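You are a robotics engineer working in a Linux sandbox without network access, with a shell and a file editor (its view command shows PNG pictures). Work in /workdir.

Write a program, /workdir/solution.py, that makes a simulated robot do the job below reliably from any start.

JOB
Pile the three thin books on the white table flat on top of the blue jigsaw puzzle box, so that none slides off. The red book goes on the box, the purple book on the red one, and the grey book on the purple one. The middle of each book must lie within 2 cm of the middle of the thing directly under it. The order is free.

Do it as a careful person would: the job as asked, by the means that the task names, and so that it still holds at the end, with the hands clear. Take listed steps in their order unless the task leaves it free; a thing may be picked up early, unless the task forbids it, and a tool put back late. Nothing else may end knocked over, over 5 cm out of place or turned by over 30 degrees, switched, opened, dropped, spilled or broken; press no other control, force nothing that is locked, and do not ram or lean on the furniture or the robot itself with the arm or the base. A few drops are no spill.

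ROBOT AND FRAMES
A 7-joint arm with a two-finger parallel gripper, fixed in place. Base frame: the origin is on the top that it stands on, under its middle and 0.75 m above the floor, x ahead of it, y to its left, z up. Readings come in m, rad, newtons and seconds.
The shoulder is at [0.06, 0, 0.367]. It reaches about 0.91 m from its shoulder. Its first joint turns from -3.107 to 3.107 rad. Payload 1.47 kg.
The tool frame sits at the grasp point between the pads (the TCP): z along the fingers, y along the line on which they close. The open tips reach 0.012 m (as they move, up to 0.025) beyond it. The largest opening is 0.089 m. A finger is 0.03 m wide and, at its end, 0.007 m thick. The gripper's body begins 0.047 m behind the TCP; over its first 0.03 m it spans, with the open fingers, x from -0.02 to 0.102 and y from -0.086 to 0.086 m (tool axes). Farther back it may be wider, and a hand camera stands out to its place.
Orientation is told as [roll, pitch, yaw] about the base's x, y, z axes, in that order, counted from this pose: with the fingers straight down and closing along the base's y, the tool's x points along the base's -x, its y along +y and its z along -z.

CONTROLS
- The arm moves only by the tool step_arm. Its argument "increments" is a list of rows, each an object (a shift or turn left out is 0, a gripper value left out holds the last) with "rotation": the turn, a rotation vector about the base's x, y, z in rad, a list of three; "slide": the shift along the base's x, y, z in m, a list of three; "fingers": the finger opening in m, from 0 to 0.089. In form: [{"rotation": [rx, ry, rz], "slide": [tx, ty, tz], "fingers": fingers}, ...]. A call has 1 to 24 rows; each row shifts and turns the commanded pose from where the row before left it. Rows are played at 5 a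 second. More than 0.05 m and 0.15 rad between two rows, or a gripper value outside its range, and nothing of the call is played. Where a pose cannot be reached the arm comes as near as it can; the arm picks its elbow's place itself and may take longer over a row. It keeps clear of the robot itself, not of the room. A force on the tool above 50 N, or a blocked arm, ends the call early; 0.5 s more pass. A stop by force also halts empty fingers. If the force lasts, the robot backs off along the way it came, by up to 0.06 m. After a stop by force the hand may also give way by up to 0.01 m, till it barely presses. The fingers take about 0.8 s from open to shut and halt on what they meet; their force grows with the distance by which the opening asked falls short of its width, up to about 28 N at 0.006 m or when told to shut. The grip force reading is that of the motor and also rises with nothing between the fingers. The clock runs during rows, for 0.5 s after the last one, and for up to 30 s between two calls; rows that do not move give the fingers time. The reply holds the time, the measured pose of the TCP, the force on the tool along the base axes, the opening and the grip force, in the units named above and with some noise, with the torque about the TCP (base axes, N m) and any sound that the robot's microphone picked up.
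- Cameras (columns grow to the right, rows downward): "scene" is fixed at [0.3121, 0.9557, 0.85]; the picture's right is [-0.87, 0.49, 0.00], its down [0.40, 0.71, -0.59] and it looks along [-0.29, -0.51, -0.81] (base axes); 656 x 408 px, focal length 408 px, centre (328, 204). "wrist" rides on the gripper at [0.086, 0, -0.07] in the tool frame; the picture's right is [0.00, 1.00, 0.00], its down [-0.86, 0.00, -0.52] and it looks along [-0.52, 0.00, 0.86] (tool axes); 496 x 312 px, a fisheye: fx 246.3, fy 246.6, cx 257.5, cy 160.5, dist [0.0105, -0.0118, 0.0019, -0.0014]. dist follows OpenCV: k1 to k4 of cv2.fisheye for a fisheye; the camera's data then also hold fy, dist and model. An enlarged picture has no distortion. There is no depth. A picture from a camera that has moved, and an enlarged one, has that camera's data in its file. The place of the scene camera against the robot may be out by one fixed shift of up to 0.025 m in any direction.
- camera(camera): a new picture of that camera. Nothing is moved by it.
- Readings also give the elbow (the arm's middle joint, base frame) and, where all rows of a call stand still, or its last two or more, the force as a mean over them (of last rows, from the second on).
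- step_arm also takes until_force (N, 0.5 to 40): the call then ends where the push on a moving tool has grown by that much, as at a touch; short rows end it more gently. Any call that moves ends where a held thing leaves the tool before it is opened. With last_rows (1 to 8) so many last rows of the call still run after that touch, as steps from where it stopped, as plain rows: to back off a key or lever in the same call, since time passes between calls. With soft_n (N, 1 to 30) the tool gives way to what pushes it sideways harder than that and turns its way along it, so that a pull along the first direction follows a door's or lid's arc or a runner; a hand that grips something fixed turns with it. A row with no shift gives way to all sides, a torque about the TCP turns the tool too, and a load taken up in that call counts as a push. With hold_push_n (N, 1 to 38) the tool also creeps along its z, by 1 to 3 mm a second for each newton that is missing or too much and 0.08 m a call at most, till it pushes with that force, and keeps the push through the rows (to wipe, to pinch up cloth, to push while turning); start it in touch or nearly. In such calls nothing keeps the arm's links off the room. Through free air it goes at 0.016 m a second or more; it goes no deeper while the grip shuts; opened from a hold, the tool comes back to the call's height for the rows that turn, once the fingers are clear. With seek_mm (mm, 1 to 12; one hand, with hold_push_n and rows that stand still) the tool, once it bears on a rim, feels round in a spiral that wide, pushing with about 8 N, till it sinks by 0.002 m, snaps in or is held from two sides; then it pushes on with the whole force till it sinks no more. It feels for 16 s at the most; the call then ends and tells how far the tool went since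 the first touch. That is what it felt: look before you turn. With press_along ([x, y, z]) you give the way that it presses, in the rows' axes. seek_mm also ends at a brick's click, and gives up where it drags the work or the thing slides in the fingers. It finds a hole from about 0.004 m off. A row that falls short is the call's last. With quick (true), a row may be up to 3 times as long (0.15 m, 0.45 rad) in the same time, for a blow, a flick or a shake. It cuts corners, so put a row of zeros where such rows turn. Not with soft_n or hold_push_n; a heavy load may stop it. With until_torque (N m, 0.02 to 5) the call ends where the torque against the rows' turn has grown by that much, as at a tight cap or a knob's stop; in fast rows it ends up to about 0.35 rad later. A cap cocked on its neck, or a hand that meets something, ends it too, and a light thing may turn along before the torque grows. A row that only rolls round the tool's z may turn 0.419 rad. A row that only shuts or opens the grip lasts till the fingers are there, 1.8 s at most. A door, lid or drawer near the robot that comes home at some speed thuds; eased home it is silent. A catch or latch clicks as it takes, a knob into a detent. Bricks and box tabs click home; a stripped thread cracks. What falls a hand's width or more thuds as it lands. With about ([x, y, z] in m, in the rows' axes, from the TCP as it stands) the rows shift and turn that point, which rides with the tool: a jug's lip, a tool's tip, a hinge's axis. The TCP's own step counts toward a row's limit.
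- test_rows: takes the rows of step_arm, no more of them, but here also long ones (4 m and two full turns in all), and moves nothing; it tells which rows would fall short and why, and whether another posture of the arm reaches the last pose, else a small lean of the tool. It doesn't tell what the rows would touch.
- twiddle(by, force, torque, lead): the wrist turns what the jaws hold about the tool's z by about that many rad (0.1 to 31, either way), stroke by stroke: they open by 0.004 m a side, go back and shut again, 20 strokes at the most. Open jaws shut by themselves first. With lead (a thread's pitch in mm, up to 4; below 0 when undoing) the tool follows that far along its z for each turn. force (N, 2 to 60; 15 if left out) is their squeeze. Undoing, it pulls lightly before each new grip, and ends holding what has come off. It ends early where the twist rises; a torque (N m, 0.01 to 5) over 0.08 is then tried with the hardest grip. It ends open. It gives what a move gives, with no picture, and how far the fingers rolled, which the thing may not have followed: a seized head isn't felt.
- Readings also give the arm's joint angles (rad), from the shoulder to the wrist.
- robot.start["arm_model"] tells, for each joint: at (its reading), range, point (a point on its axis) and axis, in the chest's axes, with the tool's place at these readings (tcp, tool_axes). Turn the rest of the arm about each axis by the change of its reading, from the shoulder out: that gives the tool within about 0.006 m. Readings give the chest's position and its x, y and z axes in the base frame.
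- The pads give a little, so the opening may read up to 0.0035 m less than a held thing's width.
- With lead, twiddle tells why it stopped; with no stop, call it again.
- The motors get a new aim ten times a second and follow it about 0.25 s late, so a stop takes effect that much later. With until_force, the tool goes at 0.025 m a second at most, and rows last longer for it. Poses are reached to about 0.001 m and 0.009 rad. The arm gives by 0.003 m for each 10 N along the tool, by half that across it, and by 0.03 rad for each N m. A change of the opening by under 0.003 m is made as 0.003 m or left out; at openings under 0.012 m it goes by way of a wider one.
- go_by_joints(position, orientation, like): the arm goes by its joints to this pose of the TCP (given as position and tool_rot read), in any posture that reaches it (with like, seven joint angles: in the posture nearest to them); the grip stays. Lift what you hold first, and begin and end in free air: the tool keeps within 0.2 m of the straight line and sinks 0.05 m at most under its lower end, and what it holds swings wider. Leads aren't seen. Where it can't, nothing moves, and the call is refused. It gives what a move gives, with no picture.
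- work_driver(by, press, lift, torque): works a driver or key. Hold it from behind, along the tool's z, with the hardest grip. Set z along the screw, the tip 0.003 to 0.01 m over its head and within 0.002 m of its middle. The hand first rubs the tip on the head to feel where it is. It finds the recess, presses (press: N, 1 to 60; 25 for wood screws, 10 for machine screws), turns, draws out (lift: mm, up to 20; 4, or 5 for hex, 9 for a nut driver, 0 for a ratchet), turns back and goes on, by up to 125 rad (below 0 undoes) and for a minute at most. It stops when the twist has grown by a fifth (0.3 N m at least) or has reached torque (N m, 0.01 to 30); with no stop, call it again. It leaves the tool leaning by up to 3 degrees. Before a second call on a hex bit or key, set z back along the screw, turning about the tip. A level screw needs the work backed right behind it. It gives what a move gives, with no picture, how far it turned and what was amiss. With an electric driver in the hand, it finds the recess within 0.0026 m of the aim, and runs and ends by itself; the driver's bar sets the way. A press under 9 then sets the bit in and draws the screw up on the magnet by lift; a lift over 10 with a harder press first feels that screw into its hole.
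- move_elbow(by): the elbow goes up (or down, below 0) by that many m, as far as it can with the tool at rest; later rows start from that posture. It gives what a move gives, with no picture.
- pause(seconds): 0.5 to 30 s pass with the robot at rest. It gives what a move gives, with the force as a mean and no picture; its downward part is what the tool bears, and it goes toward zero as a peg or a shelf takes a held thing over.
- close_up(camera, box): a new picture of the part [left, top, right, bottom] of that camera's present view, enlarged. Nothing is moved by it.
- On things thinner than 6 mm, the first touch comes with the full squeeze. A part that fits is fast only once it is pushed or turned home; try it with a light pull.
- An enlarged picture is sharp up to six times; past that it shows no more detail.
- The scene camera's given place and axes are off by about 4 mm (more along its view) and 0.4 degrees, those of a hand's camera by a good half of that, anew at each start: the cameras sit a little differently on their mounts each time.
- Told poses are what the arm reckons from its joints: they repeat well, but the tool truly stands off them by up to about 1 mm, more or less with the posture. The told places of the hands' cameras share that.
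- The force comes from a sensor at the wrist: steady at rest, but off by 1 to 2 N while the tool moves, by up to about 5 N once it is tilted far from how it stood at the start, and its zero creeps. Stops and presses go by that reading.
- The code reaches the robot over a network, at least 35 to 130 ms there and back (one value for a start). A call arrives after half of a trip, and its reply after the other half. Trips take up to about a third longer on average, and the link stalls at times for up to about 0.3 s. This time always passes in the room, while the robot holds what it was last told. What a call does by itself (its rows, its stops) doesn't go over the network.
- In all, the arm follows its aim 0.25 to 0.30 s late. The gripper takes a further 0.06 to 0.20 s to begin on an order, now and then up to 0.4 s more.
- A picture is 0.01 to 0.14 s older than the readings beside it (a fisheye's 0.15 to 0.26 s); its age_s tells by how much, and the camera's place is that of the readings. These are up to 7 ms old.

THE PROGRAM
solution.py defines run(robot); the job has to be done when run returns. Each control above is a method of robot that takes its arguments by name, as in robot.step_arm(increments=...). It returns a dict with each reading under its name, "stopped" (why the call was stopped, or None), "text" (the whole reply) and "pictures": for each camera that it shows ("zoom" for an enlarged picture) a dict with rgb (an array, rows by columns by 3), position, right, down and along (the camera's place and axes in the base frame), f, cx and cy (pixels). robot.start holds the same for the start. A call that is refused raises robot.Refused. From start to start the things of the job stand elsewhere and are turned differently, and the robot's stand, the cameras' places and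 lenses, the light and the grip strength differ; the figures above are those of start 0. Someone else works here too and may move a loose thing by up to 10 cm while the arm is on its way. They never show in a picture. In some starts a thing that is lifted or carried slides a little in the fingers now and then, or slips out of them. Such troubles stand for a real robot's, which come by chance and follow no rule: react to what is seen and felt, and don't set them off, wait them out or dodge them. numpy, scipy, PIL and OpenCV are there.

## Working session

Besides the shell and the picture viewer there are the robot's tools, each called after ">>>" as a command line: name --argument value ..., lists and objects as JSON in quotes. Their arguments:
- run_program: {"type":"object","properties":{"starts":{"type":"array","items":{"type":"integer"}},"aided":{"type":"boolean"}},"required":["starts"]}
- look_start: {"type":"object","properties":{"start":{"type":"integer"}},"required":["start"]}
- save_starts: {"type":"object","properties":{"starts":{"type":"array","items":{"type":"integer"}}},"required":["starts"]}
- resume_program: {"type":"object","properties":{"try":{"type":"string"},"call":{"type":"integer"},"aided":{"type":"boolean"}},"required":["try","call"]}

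Start 0 reads:
clock: 0.0
position: [0.3097, 0.2327, 0.2506]
tool_rot: [-0.002, 0.002, -0.002]
ft_force: [0.0, 0.0, 0.0]
moment: [0.0, 0.0, 0.0]
gripper_width: 0.0887
grasp_force: 0.0
joint angles: [0.745, -0.328, 0.005, 2.606, 0.003, 0.866, -2.393]
elbow: [0.0268, -0.0302, 0.6608]
chest position: [0.0, 0.0, 0.3671]
chest axes: [[1.0, 0.0, 0.0], [0.0, 1.0, 0.0], [0.0, 0.0, 1.0]]
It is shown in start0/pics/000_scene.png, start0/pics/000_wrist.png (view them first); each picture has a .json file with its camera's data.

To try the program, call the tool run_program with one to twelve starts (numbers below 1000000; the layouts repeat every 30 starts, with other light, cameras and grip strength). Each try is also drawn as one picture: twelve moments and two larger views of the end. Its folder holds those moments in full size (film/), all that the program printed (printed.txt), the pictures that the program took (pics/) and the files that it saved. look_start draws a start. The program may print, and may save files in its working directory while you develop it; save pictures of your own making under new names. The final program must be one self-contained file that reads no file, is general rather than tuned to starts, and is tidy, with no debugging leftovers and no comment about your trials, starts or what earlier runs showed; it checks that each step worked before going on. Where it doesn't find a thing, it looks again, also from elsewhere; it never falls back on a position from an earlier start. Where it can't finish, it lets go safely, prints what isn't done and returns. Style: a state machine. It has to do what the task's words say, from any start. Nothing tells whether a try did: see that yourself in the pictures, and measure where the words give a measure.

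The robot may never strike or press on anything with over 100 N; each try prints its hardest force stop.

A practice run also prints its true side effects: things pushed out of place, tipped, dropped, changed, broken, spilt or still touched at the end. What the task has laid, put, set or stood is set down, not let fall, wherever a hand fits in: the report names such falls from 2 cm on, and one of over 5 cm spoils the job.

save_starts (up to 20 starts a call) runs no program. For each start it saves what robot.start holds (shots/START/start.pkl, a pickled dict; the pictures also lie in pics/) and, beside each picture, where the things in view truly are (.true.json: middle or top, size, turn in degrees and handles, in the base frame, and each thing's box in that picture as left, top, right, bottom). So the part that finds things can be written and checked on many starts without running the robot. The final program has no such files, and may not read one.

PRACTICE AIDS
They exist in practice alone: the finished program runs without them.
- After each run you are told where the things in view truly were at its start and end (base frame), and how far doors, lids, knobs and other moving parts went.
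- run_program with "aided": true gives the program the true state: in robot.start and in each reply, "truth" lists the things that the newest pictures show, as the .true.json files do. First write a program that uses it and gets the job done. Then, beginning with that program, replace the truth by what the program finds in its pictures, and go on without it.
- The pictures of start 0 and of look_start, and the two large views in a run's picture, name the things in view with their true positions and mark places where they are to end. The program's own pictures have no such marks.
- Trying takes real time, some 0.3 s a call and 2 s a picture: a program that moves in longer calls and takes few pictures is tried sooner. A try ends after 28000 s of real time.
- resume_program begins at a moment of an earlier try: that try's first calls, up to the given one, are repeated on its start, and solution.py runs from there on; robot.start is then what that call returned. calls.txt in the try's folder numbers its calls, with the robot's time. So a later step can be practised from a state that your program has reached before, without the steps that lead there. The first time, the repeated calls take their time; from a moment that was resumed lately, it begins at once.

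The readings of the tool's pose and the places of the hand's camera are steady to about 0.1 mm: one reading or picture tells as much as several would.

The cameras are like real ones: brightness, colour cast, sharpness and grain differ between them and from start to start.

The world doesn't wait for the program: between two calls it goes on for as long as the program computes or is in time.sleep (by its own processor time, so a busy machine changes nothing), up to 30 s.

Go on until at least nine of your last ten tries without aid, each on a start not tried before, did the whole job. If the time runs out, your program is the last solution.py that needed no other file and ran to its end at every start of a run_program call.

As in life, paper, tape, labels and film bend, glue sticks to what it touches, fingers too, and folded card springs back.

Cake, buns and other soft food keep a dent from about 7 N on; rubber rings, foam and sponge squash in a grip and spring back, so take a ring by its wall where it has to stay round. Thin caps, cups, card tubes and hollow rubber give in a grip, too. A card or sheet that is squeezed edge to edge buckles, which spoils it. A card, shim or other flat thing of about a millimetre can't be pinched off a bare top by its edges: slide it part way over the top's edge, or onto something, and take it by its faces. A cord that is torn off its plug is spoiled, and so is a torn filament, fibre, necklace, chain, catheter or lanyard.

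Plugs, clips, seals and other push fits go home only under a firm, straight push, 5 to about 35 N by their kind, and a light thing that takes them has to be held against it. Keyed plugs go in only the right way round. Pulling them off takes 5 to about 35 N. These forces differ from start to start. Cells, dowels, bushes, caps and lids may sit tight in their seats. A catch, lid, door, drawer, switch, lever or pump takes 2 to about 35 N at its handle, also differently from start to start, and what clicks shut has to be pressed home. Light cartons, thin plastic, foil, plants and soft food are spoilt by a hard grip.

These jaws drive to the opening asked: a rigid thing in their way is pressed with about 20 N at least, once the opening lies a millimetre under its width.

```bash
cd /workdir; ls -laR . | head -50; cat start0/pics/*.json; nproc; free -g; python3 -c "import cv2, scipy, numpy; print(cv2.__version__, scipy.__version__, numpy.__version__)"; pip list 2>/dev/null
```

```text
.:
total 16
drwxr-xr-x  4 agent agent 4096 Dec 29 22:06 .
drwxr-xr-x 22 root  root  4096 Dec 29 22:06 ..
drwxr-xr-x  2 agent agent 4096 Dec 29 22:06 pics
drwxr-xr-x  3 agent agent 4096 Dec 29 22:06 start0

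./pics:
total 8
drwxr-xr-x 2 agent agent 4096 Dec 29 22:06 .
drwxr-xr-x 4 agent agent 4096 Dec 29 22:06 ..

./start0:
total 12
drwxr-xr-x 3 agent agent 4096 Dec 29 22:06 .
drwxr-xr-x 4 agent agent 4096 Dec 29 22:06 ..
drwxr-xr-x 2 agent agent 4096 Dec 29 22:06 pics

./start0/pics:
total 628
drwxr-xr-x 2 agent agent   4096 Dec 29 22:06 .
drwxr-xr-x 3 agent agent   4096 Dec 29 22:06 ..
-rw-r--r-- 1 agent agent    195 Jan  1  1970 000_scene.json
-rw-r--r-- 1 agent agent 399752 Jan  1  1970 000_scene.png
-rw-r--r-- 1 agent agent    274 Jan  1  1970 000_wrist.json
-rw-r--r-- 1 agent agent 223896 Jan  1  1970 000_wrist.png
{"position": [0.3121, 0.9557, 0.85], "right": [-0.8719, 0.4897, 0.0], "down": [0.3971, 0.707, -0.5852], "along": [-0.2865, -0.5102, -0.8109], "f": 408.5, "cx": 328.0, "cy": 204.0, "age_s": 0.125}{"position": [0.2249, 0.2335, 0.3207], "right": [0.0032, 1.0, -0.0005], "down": [0.8573, -0.0024, 0.5148], "along": [0.5148, -0.0021, -0.8573], "f": 246.3, "cx": 257.5, "cy": 160.5, "fy": 246.6, "dist": [0.0105, -0.0118, 0.0019, -0.0014], "model": "fisheye", "age_s": 0.189}2
               total        used        free      shared  buff/cache   available
Mem:               3           0           3           0           0           3
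Swap:              0           0           0
4.12.0 1.16.1 2.3.5
```

View /workdir/start0/pics/000_scene.png

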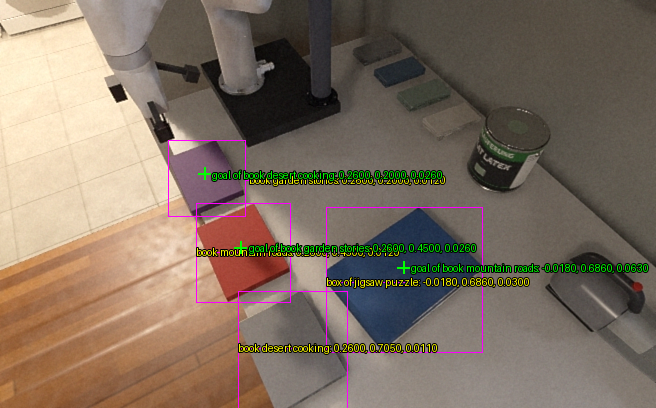

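View /workdir/start0/pics/000_wrist.png

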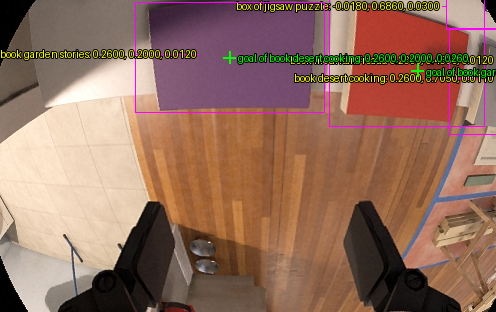

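>>> save_starts --starts '[0,1,2,3,4,5,6,7,8,9,10,11,12,13,14,15,16,17,18,19]'

```text
shots/0: start.pkl, pics/000_scene.true.json, pics/000_wrist.true.json
shots/1: start.pkl, pics/000_scene.true.json, pics/000_wrist.true.json
shots/2: start.pkl, pics/000_scene.true.json, pics/000_wrist.true.json
shots/3: start.pkl, pics/000_scene.true.json, pics/000_wrist.true.json
shots/4: start.pkl, pics/000_scene.true.json, pics/000_wrist.true.json
shots/5: start.pkl, pics/000_scene.true.json, pics/000_wrist.true.json
shots/6: start.pkl, pics/000_scene.true.json, pics/000_wrist.true.json
shots/7: start.pkl, pics/000_scene.true.json, pics/000_wrist.true.json
shots/8: start.pkl, pics/000_scene.true.json, pics/000_wrist.true.json
shots/9: start.pkl, pics/000_scene.true.json, pics/000_wrist.true.json
shots/10: start.pkl, pics/000_scene.true.json, pics/000_wrist.true.json
shots/11: start.pkl, pics/000_scene.true.json, pics/000_wrist.true.json
shots/12: start.pkl, pics/000_scene.true.json, pics/000_wrist.true.json
shots/13: start.pkl, pics/000_scene.true.json, pics/000_wrist.true.json
shots/14: start.pkl, pics/000_scene.true.json, pics/000_wrist.true.json
shots/15: start.pkl, pics/000_scene.true.json, pics/000_wrist.true.json
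shots/16: start.pkl, pics/000_scene.true.json, pics/000_wrist.true.json
shots/17: start.pkl, pics/000_scene.true.json, pics/000_wrist.true.json
shots/18: start.pkl, pics/000_scene.true.json, pics/000_wrist.true.json
shots/19: start.pkl, pics/000_scene.true.json, pics/000_wrist.true.json
```

```bash
cd /workdir; ls -R shots/0; cat shots/0/pics/*.true.json; python3 -c "
import pickle
d=pickle.load(open('shots/0/start.pkl','rb'))
for k,v in d.items():
    if k=='pictures':
        for c,p in v.items(): print(c,{a:(b if a!='rgb' else b.shape) for a,b in p.items()})
    else: print(k,repr(v))
"
```

```text
shots/0:
pics
start.pkl

shots/0/pics:
000_scene.json
000_scene.png
000_scene.true.json
000_wrist.json
000_wrist.png
000_wrist.true.json
{"time_s": 0.0, "things": [{"name": "book mountain roads", "centre": [0.26, 0.45, 0.012], "size": [0.023, 0.148, 0.2], "yaw": 180.0, "tilt": 90, "foot_top_z": [0.0, 0.023], "box": [196, 203, 290, 302]}, {"name": "box of jigsaw puzzle", "centre": [-0.018, 0.686, 0.03], "size": [0.27, 0.19, 0.06], "yaw": -172.0, "tilt": 0, "foot_top_z": [0.0, 0.06], "box": [326, 207, 482, 352]}, {"name": "book garden stories", "centre": [0.26, 0.2, 0.012], "size": [0.023, 0.136, 0.2], "yaw": 180.0, "tilt": 90, "foot_top_z": [0.0, 0.023], "box": [168, 140, 245, 216]}, {"name": "book desert cooking", "centre": [0.26, 0.705, 0.011], "size": [0.022, 0.146, 0.19], "yaw": -180.0, "tilt": 90, "foot_top_z": [0.0, 0.022], "box": [238, 291, 347, 408]}]}{"time_s": 0.0, "things": [{"name": "book mountain roads", "centre": [0.26, 0.45, 0.012], "size": [0.023, 0.148, 0.2], "yaw": 180.0, "tilt": 90, "foot_top_z": [0.0, 0.023], "box": [329, -2, 484, 126]}, {"name": "box of jigsaw puzzle", "centre": [-0.018, 0.686, 0.03], "size": [0.27, 0.19, 0.06], "yaw": -172.0, "tilt":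 0, "foot_top_z": [0.0, 0.06], "box": [446, -66, 513, 29]}, {"name": "book garden stories", "centre": [0.26, 0.2, 0.012], "size": [0.023, 0.136, 0.2], "yaw": 180.0, "tilt": 90, "foot_top_z": [0.0, 0.023], "box": [135, 2, 324, 112]}, {"name": "book desert cooking", "centre": [0.26, 0.705, 0.011], "size": [0.022, 0.146, 0.19], "yaw": -180.0, "tilt": 90, "foot_top_z": [0.0, 0.022], "box": [449, 28, 534, 134]}]}stopped None
text 'clock: 0.0\nposition: [0.3097, 0.2327, 0.2506]\ntool_rot: [-0.002, 0.002, -0.002]\nft_force: [0.0, 0.0, 0.0]\nmoment: [0.0, 0.0, 0.0]\ngripper_width: 0.0887\ngrasp_force: 0.0\njoint angles: [0.745, -0.328, 0.005, 2.606, 0.003, 0.866, -2.393]\nelbow: [0.0268, -0.0302, 0.6608]\nchest position: [0.0, 0.0, 0.3671]\nchest axes: [[1.0, 0.0, 0.0], [0.0, 1.0, 0.0], [0.0, 0.0, 1.0]]'
clock 0.0
position [0.3097, 0.2327, 0.2506]
tool_rot [-0.002, 0.002, -0.002]
ft_force [0.0, 0.0, 0.0]
moment [0.0, 0.0, 0.0]
gripper_width 0.0887
grasp_force 0.0
joint angles [0.745, -0.328, 0.005, 2.606, 0.003, 0.866, -2.393]
elbow [0.0268, -0.0302, 0.6608]
chest position [0.0, 0.0, 0.3671]
chest axes [[1.0, 0.0, 0.0], [0.0, 1.0, 0.0], [0.0, 0.0, 1.0]]
scene {'position': array([0.3121, 0.9557, 0.85  ]), 'right': array([-0.8719,  0.4897,  0.    ]), 'down': array([ 0.3971,  0.707 , -0.5852]), 'along': array([-0.2865, -0.5102, -0.8109]), 'f': 408.5, 'cx': 328.0, 'cy': 204.0, 'age_s': 0.125, 'rgb': (408, 656, 3)}
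wrist {'position': array([0.2249, 0.2335, 0.3207]), 'right': array([ 3.2e-03,  1.0e+00, -5.0e-04]), 'down': array([ 0.8573, -0.0024,  0.5148]), 'along': array([ 0.5148, -0.0021, -0.8573]), 'f': 246.3, 'cx': 257.5, 'cy': 160.5, 'fy': 246.6, 'dist': array([ 0.0105, -0.0118,  0.0019, -0.0014]), 'model': 'fisheye', 'age_s': 0.189, 'rgb': (312, 496, 3)}
arm_model {'at': [0.74473, -0.3283, 0.00559, 2.60647, 0.00314, 0.86568, -2.39232], 'range': [[-3.05433, 3.05433], [-2.02458, 2.05949], [-3.05433, 3.05433], [-0.05236, 3.15905], [-3.05433, 3.05433], [-1.65806, 3.10669], [-3.05433, 3.05433]], 'point': [[0.06, 0.0, 0.0], [0.06, 0.0, 0.0], [-0.0095, -0.064, 0.2774], [0.0269, -0.0301, 0.2943], [0.2544, 0.1815, 0.1306], [0.2544, 0.1815, 0.1306], [0.3099, 0.233, 0.0335]], 'axis': [[0.0, 0.0, 1.0], [-0.6778, 0.7352, 0.0], [-0.237, -0.2185, 0.9466], [-0.6817, 0.7316, -0.0018], [0.5569, 0.5173, -0.6499], [-0.6802, 0.733, 0.0006], [-0.0022, -0.0011, -1.0]], 'slides': [False, False, False, False, False, False, False], 'tcp': [0.3096, 0.2329, -0.1163], 'tool_axes': [[-1.0, 0.0013, 0.0022], [0.0013, 1.0, -0.0011], [-0.0022, -0.0011, -1.0]]}
```

>>> save_starts --starts '[20,21,22,23,24,25,26,27,28,29,30,31,32,33,34,35,36,37,38,39]'

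```text
shots/20: start.pkl, pics/000_scene.true.json, pics/000_wrist.true.json
shots/21: start.pkl, pics/000_scene.true.json, pics/000_wrist.true.json
shots/22: start.pkl, pics/000_scene.true.json, pics/000_wrist.true.json
shots/23: start.pkl, pics/000_scene.true.json, pics/000_wrist.true.json
shots/24: start.pkl, pics/000_scene.true.json, pics/000_wrist.true.json
shots/25: start.pkl, pics/000_scene.true.json, pics/000_wrist.true.json
shots/26: start.pkl, pics/000_scene.true.json, pics/000_wrist.true.json
shots/27: start.pkl, pics/000_scene.true.json, pics/000_wrist.true.json
shots/28: start.pkl, pics/000_scene.true.json, pics/000_wrist.true.json
shots/29: start.pkl, pics/000_scene.true.json, pics/000_wrist.true.json
shots/30: start.pkl, pics/000_scene.true.json, pics/000_wrist.true.json
shots/31: start.pkl, pics/000_scene.true.json, pics/000_wrist.true.json
shots/32: start.pkl, pics/000_scene.true.json, pics/000_wrist.true.json
shots/33: start.pkl, pics/000_scene.true.json, pics/000_wrist.true.json
shots/34: start.pkl, pics/000_scene.true.json, pics/000_wrist.true.json
shots/35: start.pkl, pics/000_scene.true.json, pics/000_wrist.true.json
shots/36: start.pkl, pics/000_scene.true.json, pics/000_wrist.true.json
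shots/37: start.pkl, pics/000_scene.true.json, pics/000_wrist.true.json
shots/38: start.pkl, pics/000_scene.true.json, pics/000_wrist.true.json
shots/39: start.pkl, pics/000_scene.true.json, pics/000_wrist.true.json
```

```bash
cd /workdir; ls shots; mkdir -p dev; cat > dev/tab.py <<'E'
import pickle,json,numpy as np
for s in range(40):
    d=pickle.load(open(f'shots/{s}/start.pkl','rb'))
    th={}
    for c in ('scene','wrist'):
        for t in json.load(open(f'shots/{s}/pics/000_{c}.true.json'))['things']: th[t['name']]=t
    p=d['pictures']['scene']
    print(s,'tcp',d['position'],d['tool_rot'],'cam',p['position'],p['along'],p['f'],p['rgb'].shape, 'sh',d['arm_model']['point'][0],d['chest position'])
    for n,t in sorted(th.items()): print('    ',n,t['centre'],t['size'],t['yaw'],t['tilt'],t['foot_top_z'])
E
python3 dev/tab.py
```

```text
0
1
10
11
12
13
14
15
16
17
18
19
2
20
21
22
23
24
25
26
27
28
29
3
30
31
32
33
34
35
36
37
38
39
4
5
6
7
8
9
0 tcp [0.3097, 0.2327, 0.2506] [-0.002, 0.002, -0.002] cam [0.3121 0.9557 0.85  ] [-0.2865 -0.5102 -0.8109] 408.5 (408, 656, 3) sh [0.06, 0.0, 0.0] [0.0, 0.0, 0.3671]
     book desert cooking [0.26, 0.705, 0.011] [0.022, 0.146, 0.19] -180.0 90 [0.0, 0.022]
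     book garden stories [0.26, 0.2, 0.012] [0.023, 0.136, 0.2] 180.0 90 [0.0, 0.023]
     book mountain roads [0.26, 0.45, 0.012] [0.023, 0.148, 0.2] 180.0 90 [0.0, 0.023]
     box of jigsaw puzzle [-0.018, 0.686, 0.03] [0.27, 0.19, 0.06] -172.0 0 [0.0, 0.06]
1 tcp [0.4808, 0.2046, 0.2092] [0.002, -0.002, -0.002] cam [0.7698 0.8536 0.6347] [-0.6558 -0.4857 -0.5779] 538.6 (408, 656, 3) sh [0.06, 0.0, 0.0] [0.0002, 0.0, 0.367]
     book desert cooking [0.26, 0.755, 0.011] [0.022, 0.146, 0.19] 180.0 90 [0.0, 0.022]
     book garden stories [0.26, 0.25, 0.012] [0.023, 0.136, 0.2] 180.0 90 [0.0, 0.023]
     book mountain roads [0.26, 0.5, 0.012] [0.023, 0.148, 0.2] 180.0 90 [0.0, 0.023]
     box of jigsaw puzzle [0.011, 0.375, 0.03] [0.27, 0.19, 0.06] 2.0 0 [0.0, 0.06]
2 tcp [0.4611, 0.041, 0.3034] [0.0, 0.0, 0.0] cam [0.7745 0.7444 0.7611] [-0.4761 -0.4536 -0.7533] 373.2 (408, 656, 3) sh [0.06, 0.0, 0.0] [-0.0001, -0.0001, 0.367]
     book desert cooking [0.647, 0.421, 0.011] [0.022, 0.146, 0.19] 135.0 90 [0.0, 0.022]
     book garden stories [0.29, 0.064, 0.012] [0.023, 0.136, 0.2] 135.0 90 [0.0, 0.023]
     book mountain roads [0.467, 0.241, 0.012] [0.023, 0.148, 0.2] 135.0 90 [0.0, 0.023]
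     box of jigsaw puzzle [0.228, 0.407, 0.03] [0.27, 0.19, 0.06] -3.0 0 [0.0, 0.06]
3 tcp [0.4536, -0.0906, 0.3084] [0.0, 0.0, 0.0] cam [1.0434 0.5301 0.6351] [-0.7136 -0.2808 -0.6418] 424.1 (408, 656, 3) sh [0.06, 0.0, 0.0] [0.0, -0.0001, 0.367]
     book desert cooking [0.682, 0.386, 0.011] [0.022, 0.146, 0.19] 135.0 90 [0.0, 0.022]
     book garden stories [0.325, 0.028, 0.012] [0.023, 0.136, 0.2] 135.0 90 [0.0, 0.023]
     book mountain roads [0.502, 0.205, 0.012] [0.023, 0.148, 0.2] 135.0 90 [0.0, 0.023]
     box of jigsaw puzzle [0.392, 0.445, 0.03] [0.27, 0.19, 0.06] -24.0 0 [0.0, 0.06]
4 tcp [0.3463, 0.1364, 0.2626] [0.0, 0.0, 0.0] cam [0.9877 0.8856 0.8999] [-0.4238 -0.6342 -0.6467] 560.5 (408, 656, 3) sh [0.06, 0.0, 0.0] [-0.0002, 0.0002, 0.3668]
     book desert cooking [0.295, 0.16, 0.011] [0.022, 0.146, 0.19] -90.0 90 [0.0, 0.022]
     book garden stories [0.8, 0.16, 0.012] [0.023, 0.136, 0.2] -90.0 90 [0.0, 0.023]
     book mountain roads [0.55, 0.16, 0.012] [0.023, 0.148, 0.2] -90.0 90 [0.0, 0.023]
     box of jigsaw puzzle [0.553, -0.26, 0.03] [0.27, 0.19, 0.06] -124.0 0 [0.0, 0.06]
5 tcp [0.2103, 0.4688, 0.3045] [-0.002, 0.0, 0.002] cam [0.6848 0.8677 1.1926] [-0.4408 -0.324  -0.8371] 560.5 (408, 656, 3) sh [0.06, 0.0, 0.0] [-0.0, 0.0001, 0.367]
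     book desert cooking [0.26, 0.705, 0.011] [0.022, 0.146, 0.19] 180.0 90 [0.0, 0.022]
     book garden stories [0.26, 0.2, 0.012] [0.023, 0.136, 0.2] 180.0 90 [0.0, 0.023]
     book mountain roads [0.26, 0.45, 0.012] [0.023, 0.148, 0.2] 180.0 90 [0.0, 0.023]
     box of jigsaw puzzle [0.032, 0.669, 0.03] [0.27, 0.19, 0.06] -78.0 0 [0.0, 0.06]
6 tcp [0.3746, 0.2776, 0.2225] [0.0, 0.0, 0.0] cam [0.8819 0.4754 0.8539] [-0.5499 -0.1119 -0.8277] 411.4 (408, 656, 3) sh [0.06, 0.0, 0.0] [0.0001, 0.0001, 0.3669]
     book desert cooking [0.682, 0.386, 0.011] [0.022, 0.146, 0.19] 135.0 90 [0.0, 0.022]
     book garden stories [0.325, 0.028, 0.012] [0.023, 0.136, 0.2] 135.0 90 [0.0, 0.023]
     book mountain roads [0.502, 0.205, 0.012] [0.023, 0.148, 0.2] 135.0 90 [0.0, 0.023]
     box of jigsaw puzzle [0.387, 0.546, 0.03] [0.27, 0.19, 0.06] -114.0 0 [0.0, 0.06]
7 tcp [0.3052, 0.2598, 0.2889] [0.0, 0.0, 0.0] cam [1.0694 0.2823 0.6136] [-0.7963  0.0093 -0.6048] 515.9 (408, 656, 3) sh [0.06, 0.0, 0.0] [-0.0001, 0.0001, 0.367]
     book desert cooking [0.647, 0.421, 0.011] [0.022, 0.146, 0.19] 135.0 90 [0.0, 0.022]
     book garden stories [0.29, 0.064, 0.012] [0.023, 0.136, 0.2] 135.0 90 [0.0, 0.023]
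     book mountain roads [0.467, 0.241, 0.012] [0.023, 0.148, 0.2] 135.0 90 [0.0, 0.023]
     box of jigsaw puzzle [0.232, 0.318, 0.03] [0.27, 0.19, 0.06] -117.0 0 [0.0, 0.06]
8 tcp [0.4589, 0.0173, 0.2963] [0.0, 0.0, 0.0] cam [0.8261 0.4628 0.8692] [-0.4933 -0.1543 -0.8561] 383.1 (408, 656, 3) sh [0.06, 0.0, 0.0] [0.0001, 0.0001, 0.3669]
     book desert cooking [0.682, 0.386, 0.011] [0.022, 0.146, 0.19] 135.0 90 [0.0, 0.022]
     book garden stories [0.325, 0.028, 0.012] [0.023, 0.136, 0.2] 135.0 90 [0.0, 0.023]
     book mountain roads [0.502, 0.205, 0.012] [0.023, 0.148, 0.2] 135.0 90 [0.0, 0.023]
     box of jigsaw puzzle [0.302, 0.51, 0.03] [0.27, 0.19, 0.06] -56.0 0 [0.0, 0.06]
9 tcp [0.3754, 0.11, 0.2395] [0.0, 0.002, 0.002] cam [ 0.5264 -0.1456  0.8965] [-0.2347  0.4641 -0.8542] 424.7 (408, 656, 3) sh [0.06, 0.0, 0.0] [-0.0, 0.0002, 0.367]
     book desert cooking [0.682, 0.386, 0.011] [0.022, 0.146, 0.19] 135.0 90 [0.0, 0.022]
     book garden stories [0.325, 0.028, 0.012] [0.023, 0.136, 0.2] 135.0 90 [0.0, 0.023]
     book mountain roads [0.502, 0.205, 0.012] [0.023, 0.148, 0.2] 135.0 90 [0.0, 0.023]
     box of jigsaw puzzle [0.25, 0.566, 0.03] [0.27, 0.19, 0.06] 54.0 0 [0.0, 0.06]
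10 tcp [0.5296, 0.0723, 0.2582] [0.002, 0.0, -0.002] cam [0.7357 0.6328 0.8207] [-0.4535 -0.3823 -0.8051] 363.1 (408, 656, 3) sh [0.06, 0.0, 0.0] [0.0001, -0.0001, 0.3671]
     book desert cooking [0.647, 0.35, 0.011] [0.022, 0.146, 0.19] 135.0 90 [0.0, 0.022]
     book garden stories [0.29, -0.007, 0.012] [0.023, 0.136, 0.2] 135.0 90 [0.0, 0.023]
     book mountain roads [0.467, 0.17, 0.012] [0.023, 0.148, 0.2] 135.0 90 [0.0, 0.023]
     box of jigsaw puzzle [0.298, 0.514, 0.03] [0.27, 0.19, 0.06] -137.0 0 [0.0, 0.06]
11 tcp [0.4623, -0.0286, 0.3078] [0.0, 0.0, 0.002] cam [0.8686 0.5067 1.2224] [-0.2988 -0.4183 -0.8578] 534.5 (408, 656, 3) sh [0.06, 0.0, 0.0] [-0.0001, -0.0, 0.3671]
     book desert cooking [0.295, 0.06, 0.011] [0.022, 0.146, 0.19] -90.0 90 [0.0, 0.022]
     book garden stories [0.8, 0.06, 0.012] [0.023, 0.136, 0.2] -90.0 90 [0.0, 0.023]
     book mountain roads [0.55, 0.06, 0.012] [0.023, 0.148, 0.2] -90.0 90 [0.0, 0.023]
     box of jigsaw puzzle [0.461, -0.35, 0.03] [0.27, 0.19, 0.06] -40.0 0 [0.0, 0.06]
12 tcp [0.2249, 0.3196, 0.2818] [0.0, -0.002, 0.002] cam [ 0.6574 -0.2477  0.7854] [-0.4086  0.5072 -0.7588] 492.2 (408, 656, 3) sh [0.06, 0.0, 0.0] [0.0001, -0.0001, 0.3671]
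     book desert cooking [0.647, 0.35, 0.011] [0.022, 0.146, 0.19] 135.0 90 [0.0, 0.022]
     book garden stories [0.29, -0.007, 0.012] [0.023, 0.136, 0.2] 135.0 90 [0.0, 0.023]
     book mountain roads [0.467, 0.17, 0.012] [0.023, 0.148, 0.2] 135.0 90 [0.0, 0.023]
     box of jigsaw puzzle [0.213, 0.366, 0.03] [0.27, 0.19, 0.06] 126.0 0 [0.0, 0.06]
13 tcp [0.4604, -0.0492, 0.3108] [0.002, 0.0, 0.002] cam [0.8896 0.0267 0.7857] [-0.6199  0.2422 -0.7464] 481.1 (408, 656, 3) sh [0.06, 0.0, 0.0] [0.0001, 0.0001, 0.367]
     book desert cooking [0.647, 0.35, 0.011] [0.022, 0.146, 0.19] 135.0 90 [0.0, 0.022]
     book garden stories [0.29, -0.007, 0.012] [0.023, 0.136, 0.2] 135.0 90 [0.0, 0.023]
     book mountain roads [0.467, 0.17, 0.012] [0.023, 0.148, 0.2] 135.0 90 [0.0, 0.023]
     box of jigsaw puzzle [0.249, 0.509, 0.03] [0.27, 0.19, 0.06] 166.0 0 [0.0, 0.06]
14 tcp [0.1417, 0.3688, 0.3091] [0.0, 0.0, 0.0] cam [1.0683 0.5239 0.5777] [-0.7561 -0.2807 -0.5912] 436.9 (408, 656, 3) sh [0.06, 0.0, 0.0] [-0.0001, -0.0001, 0.367]
     book desert cooking [0.682, 0.386, 0.011] [0.022, 0.146, 0.19] 135.0 90 [0.0, 0.022]
     book garden stories [0.325, 0.028, 0.012] [0.023, 0.136, 0.2] 135.0 90 [0.0, 0.023]
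     book mountain roads [0.502, 0.205, 0.012] [0.023, 0.148, 0.2] 135.0 90 [0.0, 0.023]
     box of jigsaw puzzle [0.228, 0.296, 0.03] [0.27, 0.19, 0.06] 152.0 0 [0.0, 0.06]
     green sample tile [-0.149, 0.53, 0.012] [0.15, 0.075, 0.008] -42.0 0 [0.008, 0.016]
     lid [0.092, 0.757, 0.159] [0.147, 0.147, 0.004] 45.0 0 [0.158, 0.161]
     white sample tile [-0.057, 0.622, 0.004] [0.15, 0.075, 0.008] -42.0 0 [0.0, 0.008]
15 tcp [0.1821, 0.4173, 0.2907] [0.0, 0.0, 0.0] cam [0.9739 0.1025 0.6469] [-0.752   0.1989 -0.6284] 474.7 (408, 656, 3) sh [0.06, 0.0, 0.0] [-0.0001, 0.0, 0.3669]
     book desert cooking [0.647, 0.421, 0.011] [0.022, 0.146, 0.19] 135.0 90 [0.0, 0.022]
     book garden stories [0.29, 0.064, 0.012] [0.023, 0.136, 0.2] 135.0 90 [0.0, 0.023]
     book mountain roads [0.467, 0.241, 0.012] [0.023, 0.148, 0.2] 135.0 90 [0.0, 0.023]
     box of jigsaw puzzle [0.14, 0.491, 0.03] [0.27, 0.19, 0.06] 134.0 0 [0.0, 0.06]
     lid [0.056, 0.792, 0.159] [0.147, 0.147, 0.004] 45.0 0 [0.158, 0.161]
16 tcp [0.4267, 0.0932, 0.2595] [-0.003, 0.0, 0.002] cam [ 0.9796 -0.0106  0.6778] [-0.7109  0.2497 -0.6575] 553.9 (408, 656, 3) sh [0.06, 0.0, 0.0] [-0.0001, 0.0, 0.3669]
     book desert cooking [0.647, 0.35, 0.011] [0.022, 0.146, 0.19] 135.0 90 [0.0, 0.022]
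     book garden stories [0.29, -0.007, 0.012] [0.023, 0.136, 0.2] 135.0 90 [0.0, 0.023]
     book mountain roads [0.467, 0.17, 0.012] [0.023, 0.148, 0.2] 135.0 90 [0.0, 0.023]
     box of jigsaw puzzle [0.373, 0.477, 0.03] [0.27, 0.19, 0.06] 68.0 0 [0.0, 0.06]
17 tcp [0.2767, 0.3564, 0.2448] [0.0, 0.0, 0.0] cam [1.1029 0.2137 0.8168] [-0.6258 -0.1049 -0.7729] 355.6 (408, 656, 3) sh [0.06, 0.0, 0.0] [0.0001, -0.0001, 0.3671]
     book desert cooking [0.295, 0.16, 0.011] [0.022, 0.146, 0.19] -90.0 90 [0.0, 0.022]
     book garden stories [0.8, 0.16, 0.012] [0.023, 0.136, 0.2] -90.0 90 [0.0, 0.023]
     book mountain roads [0.55, 0.16, 0.012] [0.023, 0.148, 0.2] -90.0 90 [0.0, 0.023]
     box of jigsaw puzzle [0.264, -0.181, 0.03] [0.27, 0.19, 0.06] -116.0 0 [0.0, 0.06]
18 tcp [0.3541, 0.2668, 0.2935] [0.0, 0.0, 0.0] cam [0.7746 0.4213 0.9393] [-0.3147 -0.3754 -0.8718] 358.0 (408, 656, 3) sh [0.06, 0.0, 0.0] [0.0001, -0.0001, 0.367]
     book desert cooking [0.295, 0.16, 0.011] [0.022, 0.146, 0.19] -90.0 90 [0.0, 0.022]
     book garden stories [0.8, 0.16, 0.012] [0.023, 0.136, 0.2] -90.0 90 [0.0, 0.023]
     book mountain roads [0.55, 0.16, 0.012] [0.023, 0.148, 0.2] -90.0 90 [0.0, 0.023]
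     box of jigsaw puzzle [0.399, -0.241, 0.03] [0.27, 0.19, 0.06] -114.0 0 [0.0, 0.06]
19 tcp [0.4254, 0.3224, 0.3078] [0.0, 0.0, 0.002] cam [1.0224 0.4413 1.2298] [-0.5178 -0.0703 -0.8526] 560.5 (408, 656, 3) sh [0.06, 0.0, 0.0] [0.0001, 0.0, 0.3669]
     book desert cooking [0.647, 0.35, 0.011] [0.022, 0.146, 0.19] 135.0 90 [0.0, 0.022]
     book garden stories [0.29, -0.007, 0.012] [0.023, 0.136, 0.2] 135.0 90 [0.0, 0.023]
     book mountain roads [0.467, 0.17, 0.012] [0.023, 0.148, 0.2] 135.0 90 [0.0, 0.023]
     box of jigsaw puzzle [0.405, 0.561, 0.03] [0.27, 0.19, 0.06] -13.0 0 [0.0, 0.06]
20 tcp [0.4767, 0.2404, 0.2385] [0.0, 0.0, 0.0] cam [0.9527 0.0118 0.8153] [-0.5963  0.254  -0.7615] 554.7 (408, 656, 3) sh [0.06, 0.0, 0.0] [-0.0, -0.0001, 0.3671]
     book desert cooking [0.682, 0.386, 0.011] [0.022, 0.146, 0.19] 135.0 90 [0.0, 0.022]
     book garden stories [0.325, 0.028, 0.012] [0.023, 0.136, 0.2] 135.0 90 [0.0, 0.023]
     book mountain roads [0.502, 0.205, 0.012] [0.023, 0.148, 0.2] 135.0 90 [0.0, 0.023]
     box of jigsaw puzzle [0.466, 0.557, 0.03] [0.27, 0.19, 0.06] -80.0 0 [0.0, 0.06]
21 tcp [0.3868, 0.2628, 0.2321] [0.0, 0.0, 0.0] cam [ 0.5916 -0.2666  0.7701] [-0.3168  0.5587 -0.7665] 501.0 (408, 656, 3) sh [0.06, 0.0, 0.0] [0.0, 0.0001, 0.367]
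     book desert cooking [0.647, 0.421, 0.011] [0.022, 0.146, 0.19] 135.0 90 [0.0, 0.022]
     book garden stories [0.29, 0.064, 0.012] [0.023, 0.136, 0.2] 135.0 90 [0.0, 0.023]
     book mountain roads [0.467, 0.241, 0.012] [0.023, 0.148, 0.2] 135.0 90 [0.0, 0.023]
     box of jigsaw puzzle [0.163, 0.349, 0.03] [0.27, 0.19, 0.06] 50.0 0 [0.0, 0.06]
22 tcp [0.5219, -0.1149, 0.2557] [0.0, -0.002, 0.001] cam [1.008  0.6181 0.8042] [-0.6252 -0.2946 -0.7227] 441.4 (408, 656, 3) sh [0.06, 0.0, 0.0] [0.0, -0.0, 0.367]
     book desert cooking [0.682, 0.386, 0.011] [0.022, 0.146, 0.19] 135.0 90 [0.0, 0.022]
     book garden stories [0.325, 0.028, 0.012] [0.023, 0.136, 0.2] 135.0 90 [0.0, 0.023]
     book mountain roads [0.502, 0.205, 0.012] [0.023, 0.148, 0.2] 135.0 90 [0.0, 0.023]
     box of jigsaw puzzle [0.396, 0.62, 0.03] [0.27, 0.19, 0.06] -38.0 0 [0.0, 0.06]
23 tcp [0.1569, 0.4513, 0.2418] [0.0, 0.0, 0.0] cam [1.1325 0.3796 0.6904] [-0.7827  0.0429 -0.6209] 546.3 (408, 656, 3) sh [0.06, 0.0, 0.0] [-0.0001, -0.0, 0.3669]
     book desert cooking [0.647, 0.421, 0.011] [0.022, 0.146, 0.19] 135.0 90 [0.0, 0.022]
     book garden stories [0.29, 0.064, 0.012] [0.023, 0.136, 0.2] 135.0 90 [0.0, 0.023]
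     book mountain roads [0.467, 0.241, 0.012] [0.023, 0.148, 0.2] 135.0 90 [0.0, 0.023]
     box of jigsaw puzzle [0.472, 0.663, 0.03] [0.27, 0.19, 0.06] 157.0 0 [0.0, 0.06]
     green sample tile [-0.184, 0.566, 0.004] [0.15, 0.075, 0.008] -47.0 0 [0.0, 0.008]
     lid [0.056, 0.792, 0.159] [0.147, 0.147, 0.004] 45.0 0 [0.158, 0.161]
     paint can [0.056, 0.792, 0.079] [0.148, 0.148, 0.157] 45.0 0 [0.0, 0.157]
     white sample tile [-0.092, 0.658, 0.004] [0.15, 0.075, 0.008] -42.0 0 [0.0, 0.008]
24 tcp [0.1818, 0.3459, 0.2433] [0.0, 0.0, 0.0] cam [ 0.9791 -0.1997  0.5922] [-0.6891  0.484  -0.5393] 549.3 (408, 656, 3) sh [0.06, 0.0, 0.0] [-0.0001, 0.0001, 0.367]
     book desert cooking [0.682, 0.385, 0.011] [0.022, 0.146, 0.19] 135.0 90 [0.0, 0.022]
     book garden stories [0.325, 0.028, 0.012] [0.023, 0.136, 0.2] 135.0 90 [0.0, 0.023]
     book mountain roads [0.502, 0.205, 0.012] [0.023, 0.148, 0.2] 135.0 90 [0.0, 0.023]
     box of jigsaw puzzle [0.324, 0.322, 0.03] [0.27, 0.19, 0.06] -131.0 0 [0.0, 0.06]
     green sample tile [-0.148, 0.53, 0.004] [0.15, 0.075, 0.008] -47.0 0 [0.0, 0.008]
     lid [0.092, 0.757, 0.159] [0.147, 0.147, 0.004] 45.0 0 [0.158, 0.161]
     white sample tile [-0.057, 0.622, 0.004] [0.15, 0.075, 0.008] -42.0 0 [0.0, 0.008]
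25 tcp [0.4621, 0.0224, 0.2763] [-0.002, 0.0, 0.002] cam [0.9675 0.0837 0.747 ] [-0.6734  0.1752 -0.7183] 485.8 (408, 656, 3) sh [0.06, 0.0, 0.0] [0.0001, -0.0001, 0.367]
     book desert cooking [0.682, 0.386, 0.011] [0.022, 0.146, 0.19] 135.0 90 [0.0, 0.022]
     book garden stories [0.325, 0.028, 0.012] [0.023, 0.136, 0.2] 135.0 90 [0.0, 0.023]
     book mountain roads [0.502, 0.205, 0.012] [0.023, 0.148, 0.2] 135.0 90 [0.0, 0.023]
     box of jigsaw puzzle [0.263, 0.376, 0.03] [0.27, 0.19, 0.06] 67.0 0 [0.0, 0.06]
26 tcp [0.5836, 0.265, 0.2133] [0.0, 0.0, 0.0] cam [ 0.7519 -0.1391  0.8102] [-0.4989  0.3777 -0.78  ] 519.8 (408, 656, 3) sh [0.06, 0.0, 0.0] [-0.0, -0.0, 0.3668]
     book desert cooking [0.647, 0.35, 0.011] [0.022, 0.146, 0.19] 135.0 90 [0.0, 0.022]
     book garden stories [0.29, -0.007, 0.012] [0.023, 0.136, 0.2] 135.0 90 [0.0, 0.023]
     book mountain roads [0.467, 0.17, 0.012] [0.023, 0.148, 0.2] 135.0 90 [0.0, 0.023]
     box of jigsaw puzzle [0.31, 0.386, 0.03] [0.27, 0.19, 0.06] -80.0 0 [0.0, 0.06]
27 tcp [0.4446, 0.2957, 0.2793] [0.0, 0.0, 0.0] cam [1.3898 0.3867 0.7914] [-0.818  -0.0161 -0.575 ] 560.5 (408, 656, 3) sh [0.06, 0.0, 0.0] [0.0001, -0.0, 0.367]
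     book desert cooking [0.682, 0.386, 0.011] [0.022, 0.146, 0.19] 135.0 90 [0.0, 0.022]
     book garden stories [0.325, 0.028, 0.012] [0.023, 0.136, 0.2] 135.0 90 [0.0, 0.023]
     book mountain roads [0.502, 0.205, 0.012] [0.023, 0.148, 0.2] 135.0 90 [0.0, 0.023]
     box of jigsaw puzzle [0.327, 0.589, 0.03] [0.27, 0.19, 0.06] 102.0 0 [0.0, 0.06]
28 tcp [0.4784, 0.2055, 0.2494] [0.0, 0.0, 0.0] cam [0.7587 1.0144 0.635 ] [-0.4284 -0.678  -0.5974] 436.3 (408, 656, 3) sh [0.06, 0.0, 0.0] [0.0001, -0.0001, 0.3668]
     book desert cooking [0.682, 0.386, 0.011] [0.022, 0.146, 0.19] 135.0 90 [0.0, 0.022]
     book garden stories [0.325, 0.028, 0.012] [0.023, 0.136, 0.2] 135.0 90 [0.0, 0.023]
     book mountain roads [0.502, 0.205, 0.012] [0.023, 0.148, 0.2] 135.0 90 [0.0, 0.023]
     box of jigsaw puzzle [0.325, 0.642, 0.03] [0.27, 0.19, 0.06] -115.0 0 [0.0, 0.06]
29 tcp [0.3386, 0.1265, 0.2845] [0.0, 0.0, 0.0] cam [ 0.5208 -0.4092  0.6583] [-0.2324  0.7293 -0.6435] 470.1 (408, 656, 3) sh [0.06, 0.0, 0.0] [0.0001, 0.0, 0.367]
     book desert cooking [0.682, 0.386, 0.011] [0.022, 0.146, 0.19] 135.0 90 [0.0, 0.022]
     book garden stories [0.325, 0.028, 0.012] [0.023, 0.136, 0.2] 135.0 90 [0.0, 0.023]
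     book mountain roads [0.502, 0.205, 0.012] [0.023, 0.148, 0.2] 135.0 90 [0.0, 0.023]
     box of jigsaw puzzle [0.295, 0.467, 0.03] [0.27, 0.19, 0.06] 13.0 0 [0.0, 0.06]
30 tcp [0.2455, 0.317, 0.257] [0.0, 0.0, 0.0] cam [0.831  0.0718 0.6058] [-0.7851  0.295  -0.5447] 536.2 (408, 656, 3) sh [0.06, 0.0, 0.0] [0.0, 0.0001, 0.367]
     book desert cooking [0.26, 0.705, 0.011] [0.022, 0.146, 0.19] 180.0 90 [0.0, 0.022]
     book garden stories [0.26, 0.2, 0.012] [0.023, 0.136, 0.2] 180.0 90 [0.0, 0.023]
     book mountain roads [0.26, 0.45, 0.012] [0.023, 0.148, 0.2] 180.0 90 [0.0, 0.023]
     box of jigsaw puzzle [-0.018, 0.686, 0.03] [0.27, 0.19, 0.06] -172.0 0 [0.0, 0.06]
31 tcp [0.4913, 0.2095, 0.2813] [0.0, 0.0, 0.0] cam [0.6511 0.9273 0.6991] [-0.5574 -0.5141 -0.6519] 485.4 (408, 656, 3) sh [0.06, 0.0, 0.0] [0.0, 0.0001, 0.3668]
     book desert cooking [0.26, 0.755, 0.011] [0.022, 0.146, 0.19] 180.0 90 [0.0, 0.022]
     book garden stories [0.26, 0.25, 0.012] [0.023, 0.136, 0.2] 180.0 90 [0.0, 0.023]
     book mountain roads [0.26, 0.5, 0.012] [0.023, 0.148, 0.2] 180.0 90 [0.0, 0.023]
     box of jigsaw puzzle [0.011, 0.375, 0.03] [0.27, 0.19, 0.06] 2.0 0 [0.0, 0.06]
32 tcp [0.3032, 0.2712, 0.2761] [0.0, 0.0, 0.0] cam [0.7579 0.7119 0.8037] [-0.4862 -0.3703 -0.7915] 366.3 (408, 656, 3) sh [0.06, 0.0, 0.0] [-0.0001, 0.0, 0.3669]
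     book desert cooking [0.647, 0.421, 0.011] [0.022, 0.146, 0.19] 135.0 90 [0.0, 0.022]
     book garden stories [0.29, 0.064, 0.012] [0.023, 0.136, 0.2] 135.0 90 [0.0, 0.023]
     book mountain roads [0.467, 0.241, 0.012] [0.023, 0.148, 0.2] 135.0 90 [0.0, 0.023]
     box of jigsaw puzzle [0.228, 0.407, 0.03] [0.27, 0.19, 0.06] -3.0 0 [0.0, 0.06]
33 tcp [0.1048, 0.3887, 0.3079] [0.002, 0.0, 0.0] cam [ 0.6481 -0.1776  0.8512] [-0.3641  0.4762 -0.8004] 503.5 (408, 656, 3) sh [0.06, 0.0, 0.0] [-0.0, 0.0001, 0.3669]
     book desert cooking [0.682, 0.385, 0.011] [0.022, 0.146, 0.19] 135.0 90 [0.0, 0.022]
     book garden stories [0.325, 0.028, 0.012] [0.023, 0.136, 0.2] 135.0 90 [0.0, 0.023]
     book mountain roads [0.502, 0.205, 0.012] [0.023, 0.148, 0.2] 135.0 90 [0.0, 0.023]
     box of jigsaw puzzle [0.392, 0.445, 0.03] [0.27, 0.19, 0.06] -24.0 0 [0.0, 0.06]
     green sample tile [-0.148, 0.53, 0.004] [0.15, 0.075, 0.008] -47.0 0 [0.0, 0.008]
     lid [0.092, 0.757, 0.159] [0.147, 0.147, 0.004] 45.0 0 [0.158, 0.161]
     paint can [0.092, 0.757, 0.079] [0.148, 0.148, 0.157] 45.0 0 [0.0, 0.157]
     white sample tile [-0.057, 0.622, 0.004] [0.15, 0.075, 0.008] -42.0 0 [0.0, 0.008]
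34 tcp [0.3586, 0.2999, 0.2843] [0.0, 0.0, -0.002] cam [0.7594 0.4516 0.9251] [-0.29   -0.3999 -0.8695] 388.7 (408, 656, 3) sh [0.06, 0.0, 0.0] [0.0003, -0.0, 0.367]
     book desert cooking [0.295, 0.16, 0.011] [0.022, 0.146, 0.19] -90.0 90 [0.0, 0.022]
     book garden stories [0.8, 0.16, 0.012] [0.023, 0.136, 0.2] -90.0 90 [0.0, 0.023]
     book mountain roads [0.55, 0.16, 0.012] [0.023, 0.148, 0.2] -90.0 90 [0.0, 0.023]
     box of jigsaw puzzle [0.553, -0.26, 0.03] [0.27, 0.19, 0.06] -124.0 0 [0.0, 0.06]
35 tcp [-0.1079, 0.5214, 0.2577] [0.0, 0.0, -0.002] cam [0.3892 0.9258 0.8493] [-0.3387 -0.4846 -0.8065] 429.4 (408, 656, 3) sh [0.06, 0.0, 0.0] [-0.0001, -0.0001, 0.3672]
     book desert cooking [0.26, 0.705, 0.011] [0.022, 0.146, 0.19] 180.0 90 [0.0, 0.022]
     book garden stories [0.26, 0.2, 0.012] [0.023, 0.136, 0.2] 180.0 90 [0.0, 0.023]
     book mountain roads [0.26, 0.45, 0.012] [0.023, 0.148, 0.2] 180.0 90 [0.0, 0.023]
     box of jigsaw puzzle [0.032, 0.669, 0.03] [0.27, 0.19, 0.06] -78.0 0 [0.0, 0.06]
     lid [-0.42, 0.55, 0.159] [0.147, 0.147, 0.004] 90.0 0 [0.158, 0.161]
     paint can [-0.42, 0.55, 0.079] [0.148, 0.148, 0.157] 90.0 0 [0.0, 0.157]
     white sample tile [-0.43, 0.35, 0.004] [0.15, 0.075, 0.008] 3.0 0 [0.0, 0.008]
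36 tcp [0.2866, 0.218, 0.2476] [0.0, 0.0, 0.0] cam [0.9233 0.5852 0.7759] [-0.6129 -0.2114 -0.7613] 402.3 (408, 656, 3) sh [0.06, 0.0, 0.0] [-0.0001, -0.0, 0.367]
     book desert cooking [0.682, 0.386, 0.011] [0.022, 0.146, 0.19] 135.0 90 [0.0, 0.022]
     book garden stories [0.325, 0.028, 0.012] [0.023, 0.136, 0.2] 135.0 90 [0.0, 0.023]
     book mountain roads [0.502, 0.205, 0.012] [0.023, 0.148, 0.2] 135.0 90 [0.0, 0.023]
     box of jigsaw puzzle [0.387, 0.546, 0.03] [0.27, 0.19, 0.06] -114.0 0 [0.0, 0.06]
37 tcp [0.4537, 0.0918, 0.3127] [0.0, 0.0, 0.0] cam [1.2454 0.6926 0.8592] [-0.7099 -0.3201 -0.6274] 560.5 (408, 656, 3) sh [0.06, 0.0, 0.0] [0.0001, 0.0, 0.3669]
     book desert cooking [0.647, 0.421, 0.011] [0.022, 0.146, 0.19] 135.0 90 [0.0, 0.022]
     book garden stories [0.29, 0.064, 0.012] [0.023, 0.136, 0.2] 135.0 90 [0.0, 0.023]
     book mountain roads [0.467, 0.241, 0.012] [0.023, 0.148, 0.2] 135.0 90 [0.0, 0.023]
     box of jigsaw puzzle [0.232, 0.318, 0.03] [0.27, 0.19, 0.06] -117.0 0 [0.0, 0.06]
38 tcp [0.2151, 0.4571, 0.2966] [0.002, 0.0, 0.0] cam [ 0.731  -0.2577  0.7044] [-0.4746  0.5771 -0.6646] 479.2 (408, 656, 3) sh [0.06, 0.0, 0.0] [-0.0, 0.0001, 0.3669]
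     book desert cooking [0.682, 0.386, 0.011] [0.022, 0.146, 0.19] 135.0 90 [0.0, 0.022]
     book garden stories [0.325, 0.028, 0.012] [0.023, 0.136, 0.2] 135.0 90 [0.0, 0.023]
     book mountain roads [0.502, 0.205, 0.012] [0.023, 0.148, 0.2] 135.0 90 [0.0, 0.023]
     box of jigsaw puzzle [0.302, 0.51, 0.03] [0.27, 0.19, 0.06] -56.0 0 [0.0, 0.06]
     lid [0.092, 0.757, 0.159] [0.147, 0.147, 0.004] 45.0 0 [0.158, 0.161]
     paint can [0.092, 0.757, 0.079] [0.148, 0.148, 0.157] 45.0 0 [0.0, 0.157]
     white sample tile [-0.057, 0.622, 0.004] [0.15, 0.075, 0.008] -42.0 0 [0.0, 0.008]
39 tcp [0.1808, 0.4698, 0.2538] [0.0, 0.0, 0.0] cam [1.125  0.2776 1.0894] [-0.61    0.0185 -0.7922] 560.5 (408, 656, 3) sh [0.06, 0.0, 0.0] [0.0, 0.0002, 0.3669]
     book desert cooking [0.682, 0.385, 0.011] [0.022, 0.146, 0.19] 135.0 90 [0.0, 0.022]
     book garden stories [0.325, 0.028, 0.012] [0.023, 0.136, 0.2] 135.0 90 [0.0, 0.023]
     book mountain roads [0.502, 0.205, 0.012] [0.023, 0.148, 0.2] 135.0 90 [0.0, 0.023]
     box of jigsaw puzzle [0.25, 0.566, 0.03] [0.27, 0.19, 0.06] 54.0 0 [0.0, 0.06]
     green sample tile [-0.148, 0.53, 0.004] [0.15, 0.075, 0.008] -47.0 0 [0.0, 0.008]
     lid [0.092, 0.757, 0.159] [0.147, 0.147, 0.004] 45.0 0 [0.158, 0.161]
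     paint can [0.092, 0.757, 0.079] [0.148, 0.148, 0.157] 45.0 0 [0.0, 0.157]
     white sample tile [-0.057, 0.622, 0.004] [0.15, 0.075, 0.008] -42.0 0 [0.0, 0.008]
```

```bash
cd /workdir; cat > dev/mont.py <<'E'
import pickle,numpy as np,cv2,sys
def mont(ss,cam,name,cols=3):
    ims=[]
    for s in ss:
        d=pickle.load(open(f'shots/{s}/start.pkl','rb'))
        im=d['pictures'][cam]['rgb'][:,:,::-1].copy()
        cv2.putText(im,str(s),(5,20),0,0.7,(0,255,255),2)
        ims.append(im)
    h=max(i.shape[0] for i in ims);w=max(i.shape[1] for i in ims)
    ims=[cv2.copyMakeBorder(i,0,h-i.shape[0],0,w-i.shape[1],0) for i in ims]
    while len(ims)%cols: ims.append(ims[0]*0)
    cv2.imwrite(name,np.vstack([np.hstack(ims[i:i+cols]) for i in range(0,len(ims),cols)]))
for k in range(4): mont(range(k*9,k*9+9),'scene',f'dev/scene{k}.png')
mont(range(16),'wrist','dev/wrist0.png',4)
E
python3 dev/mont.py
```

```text
(no output)
```

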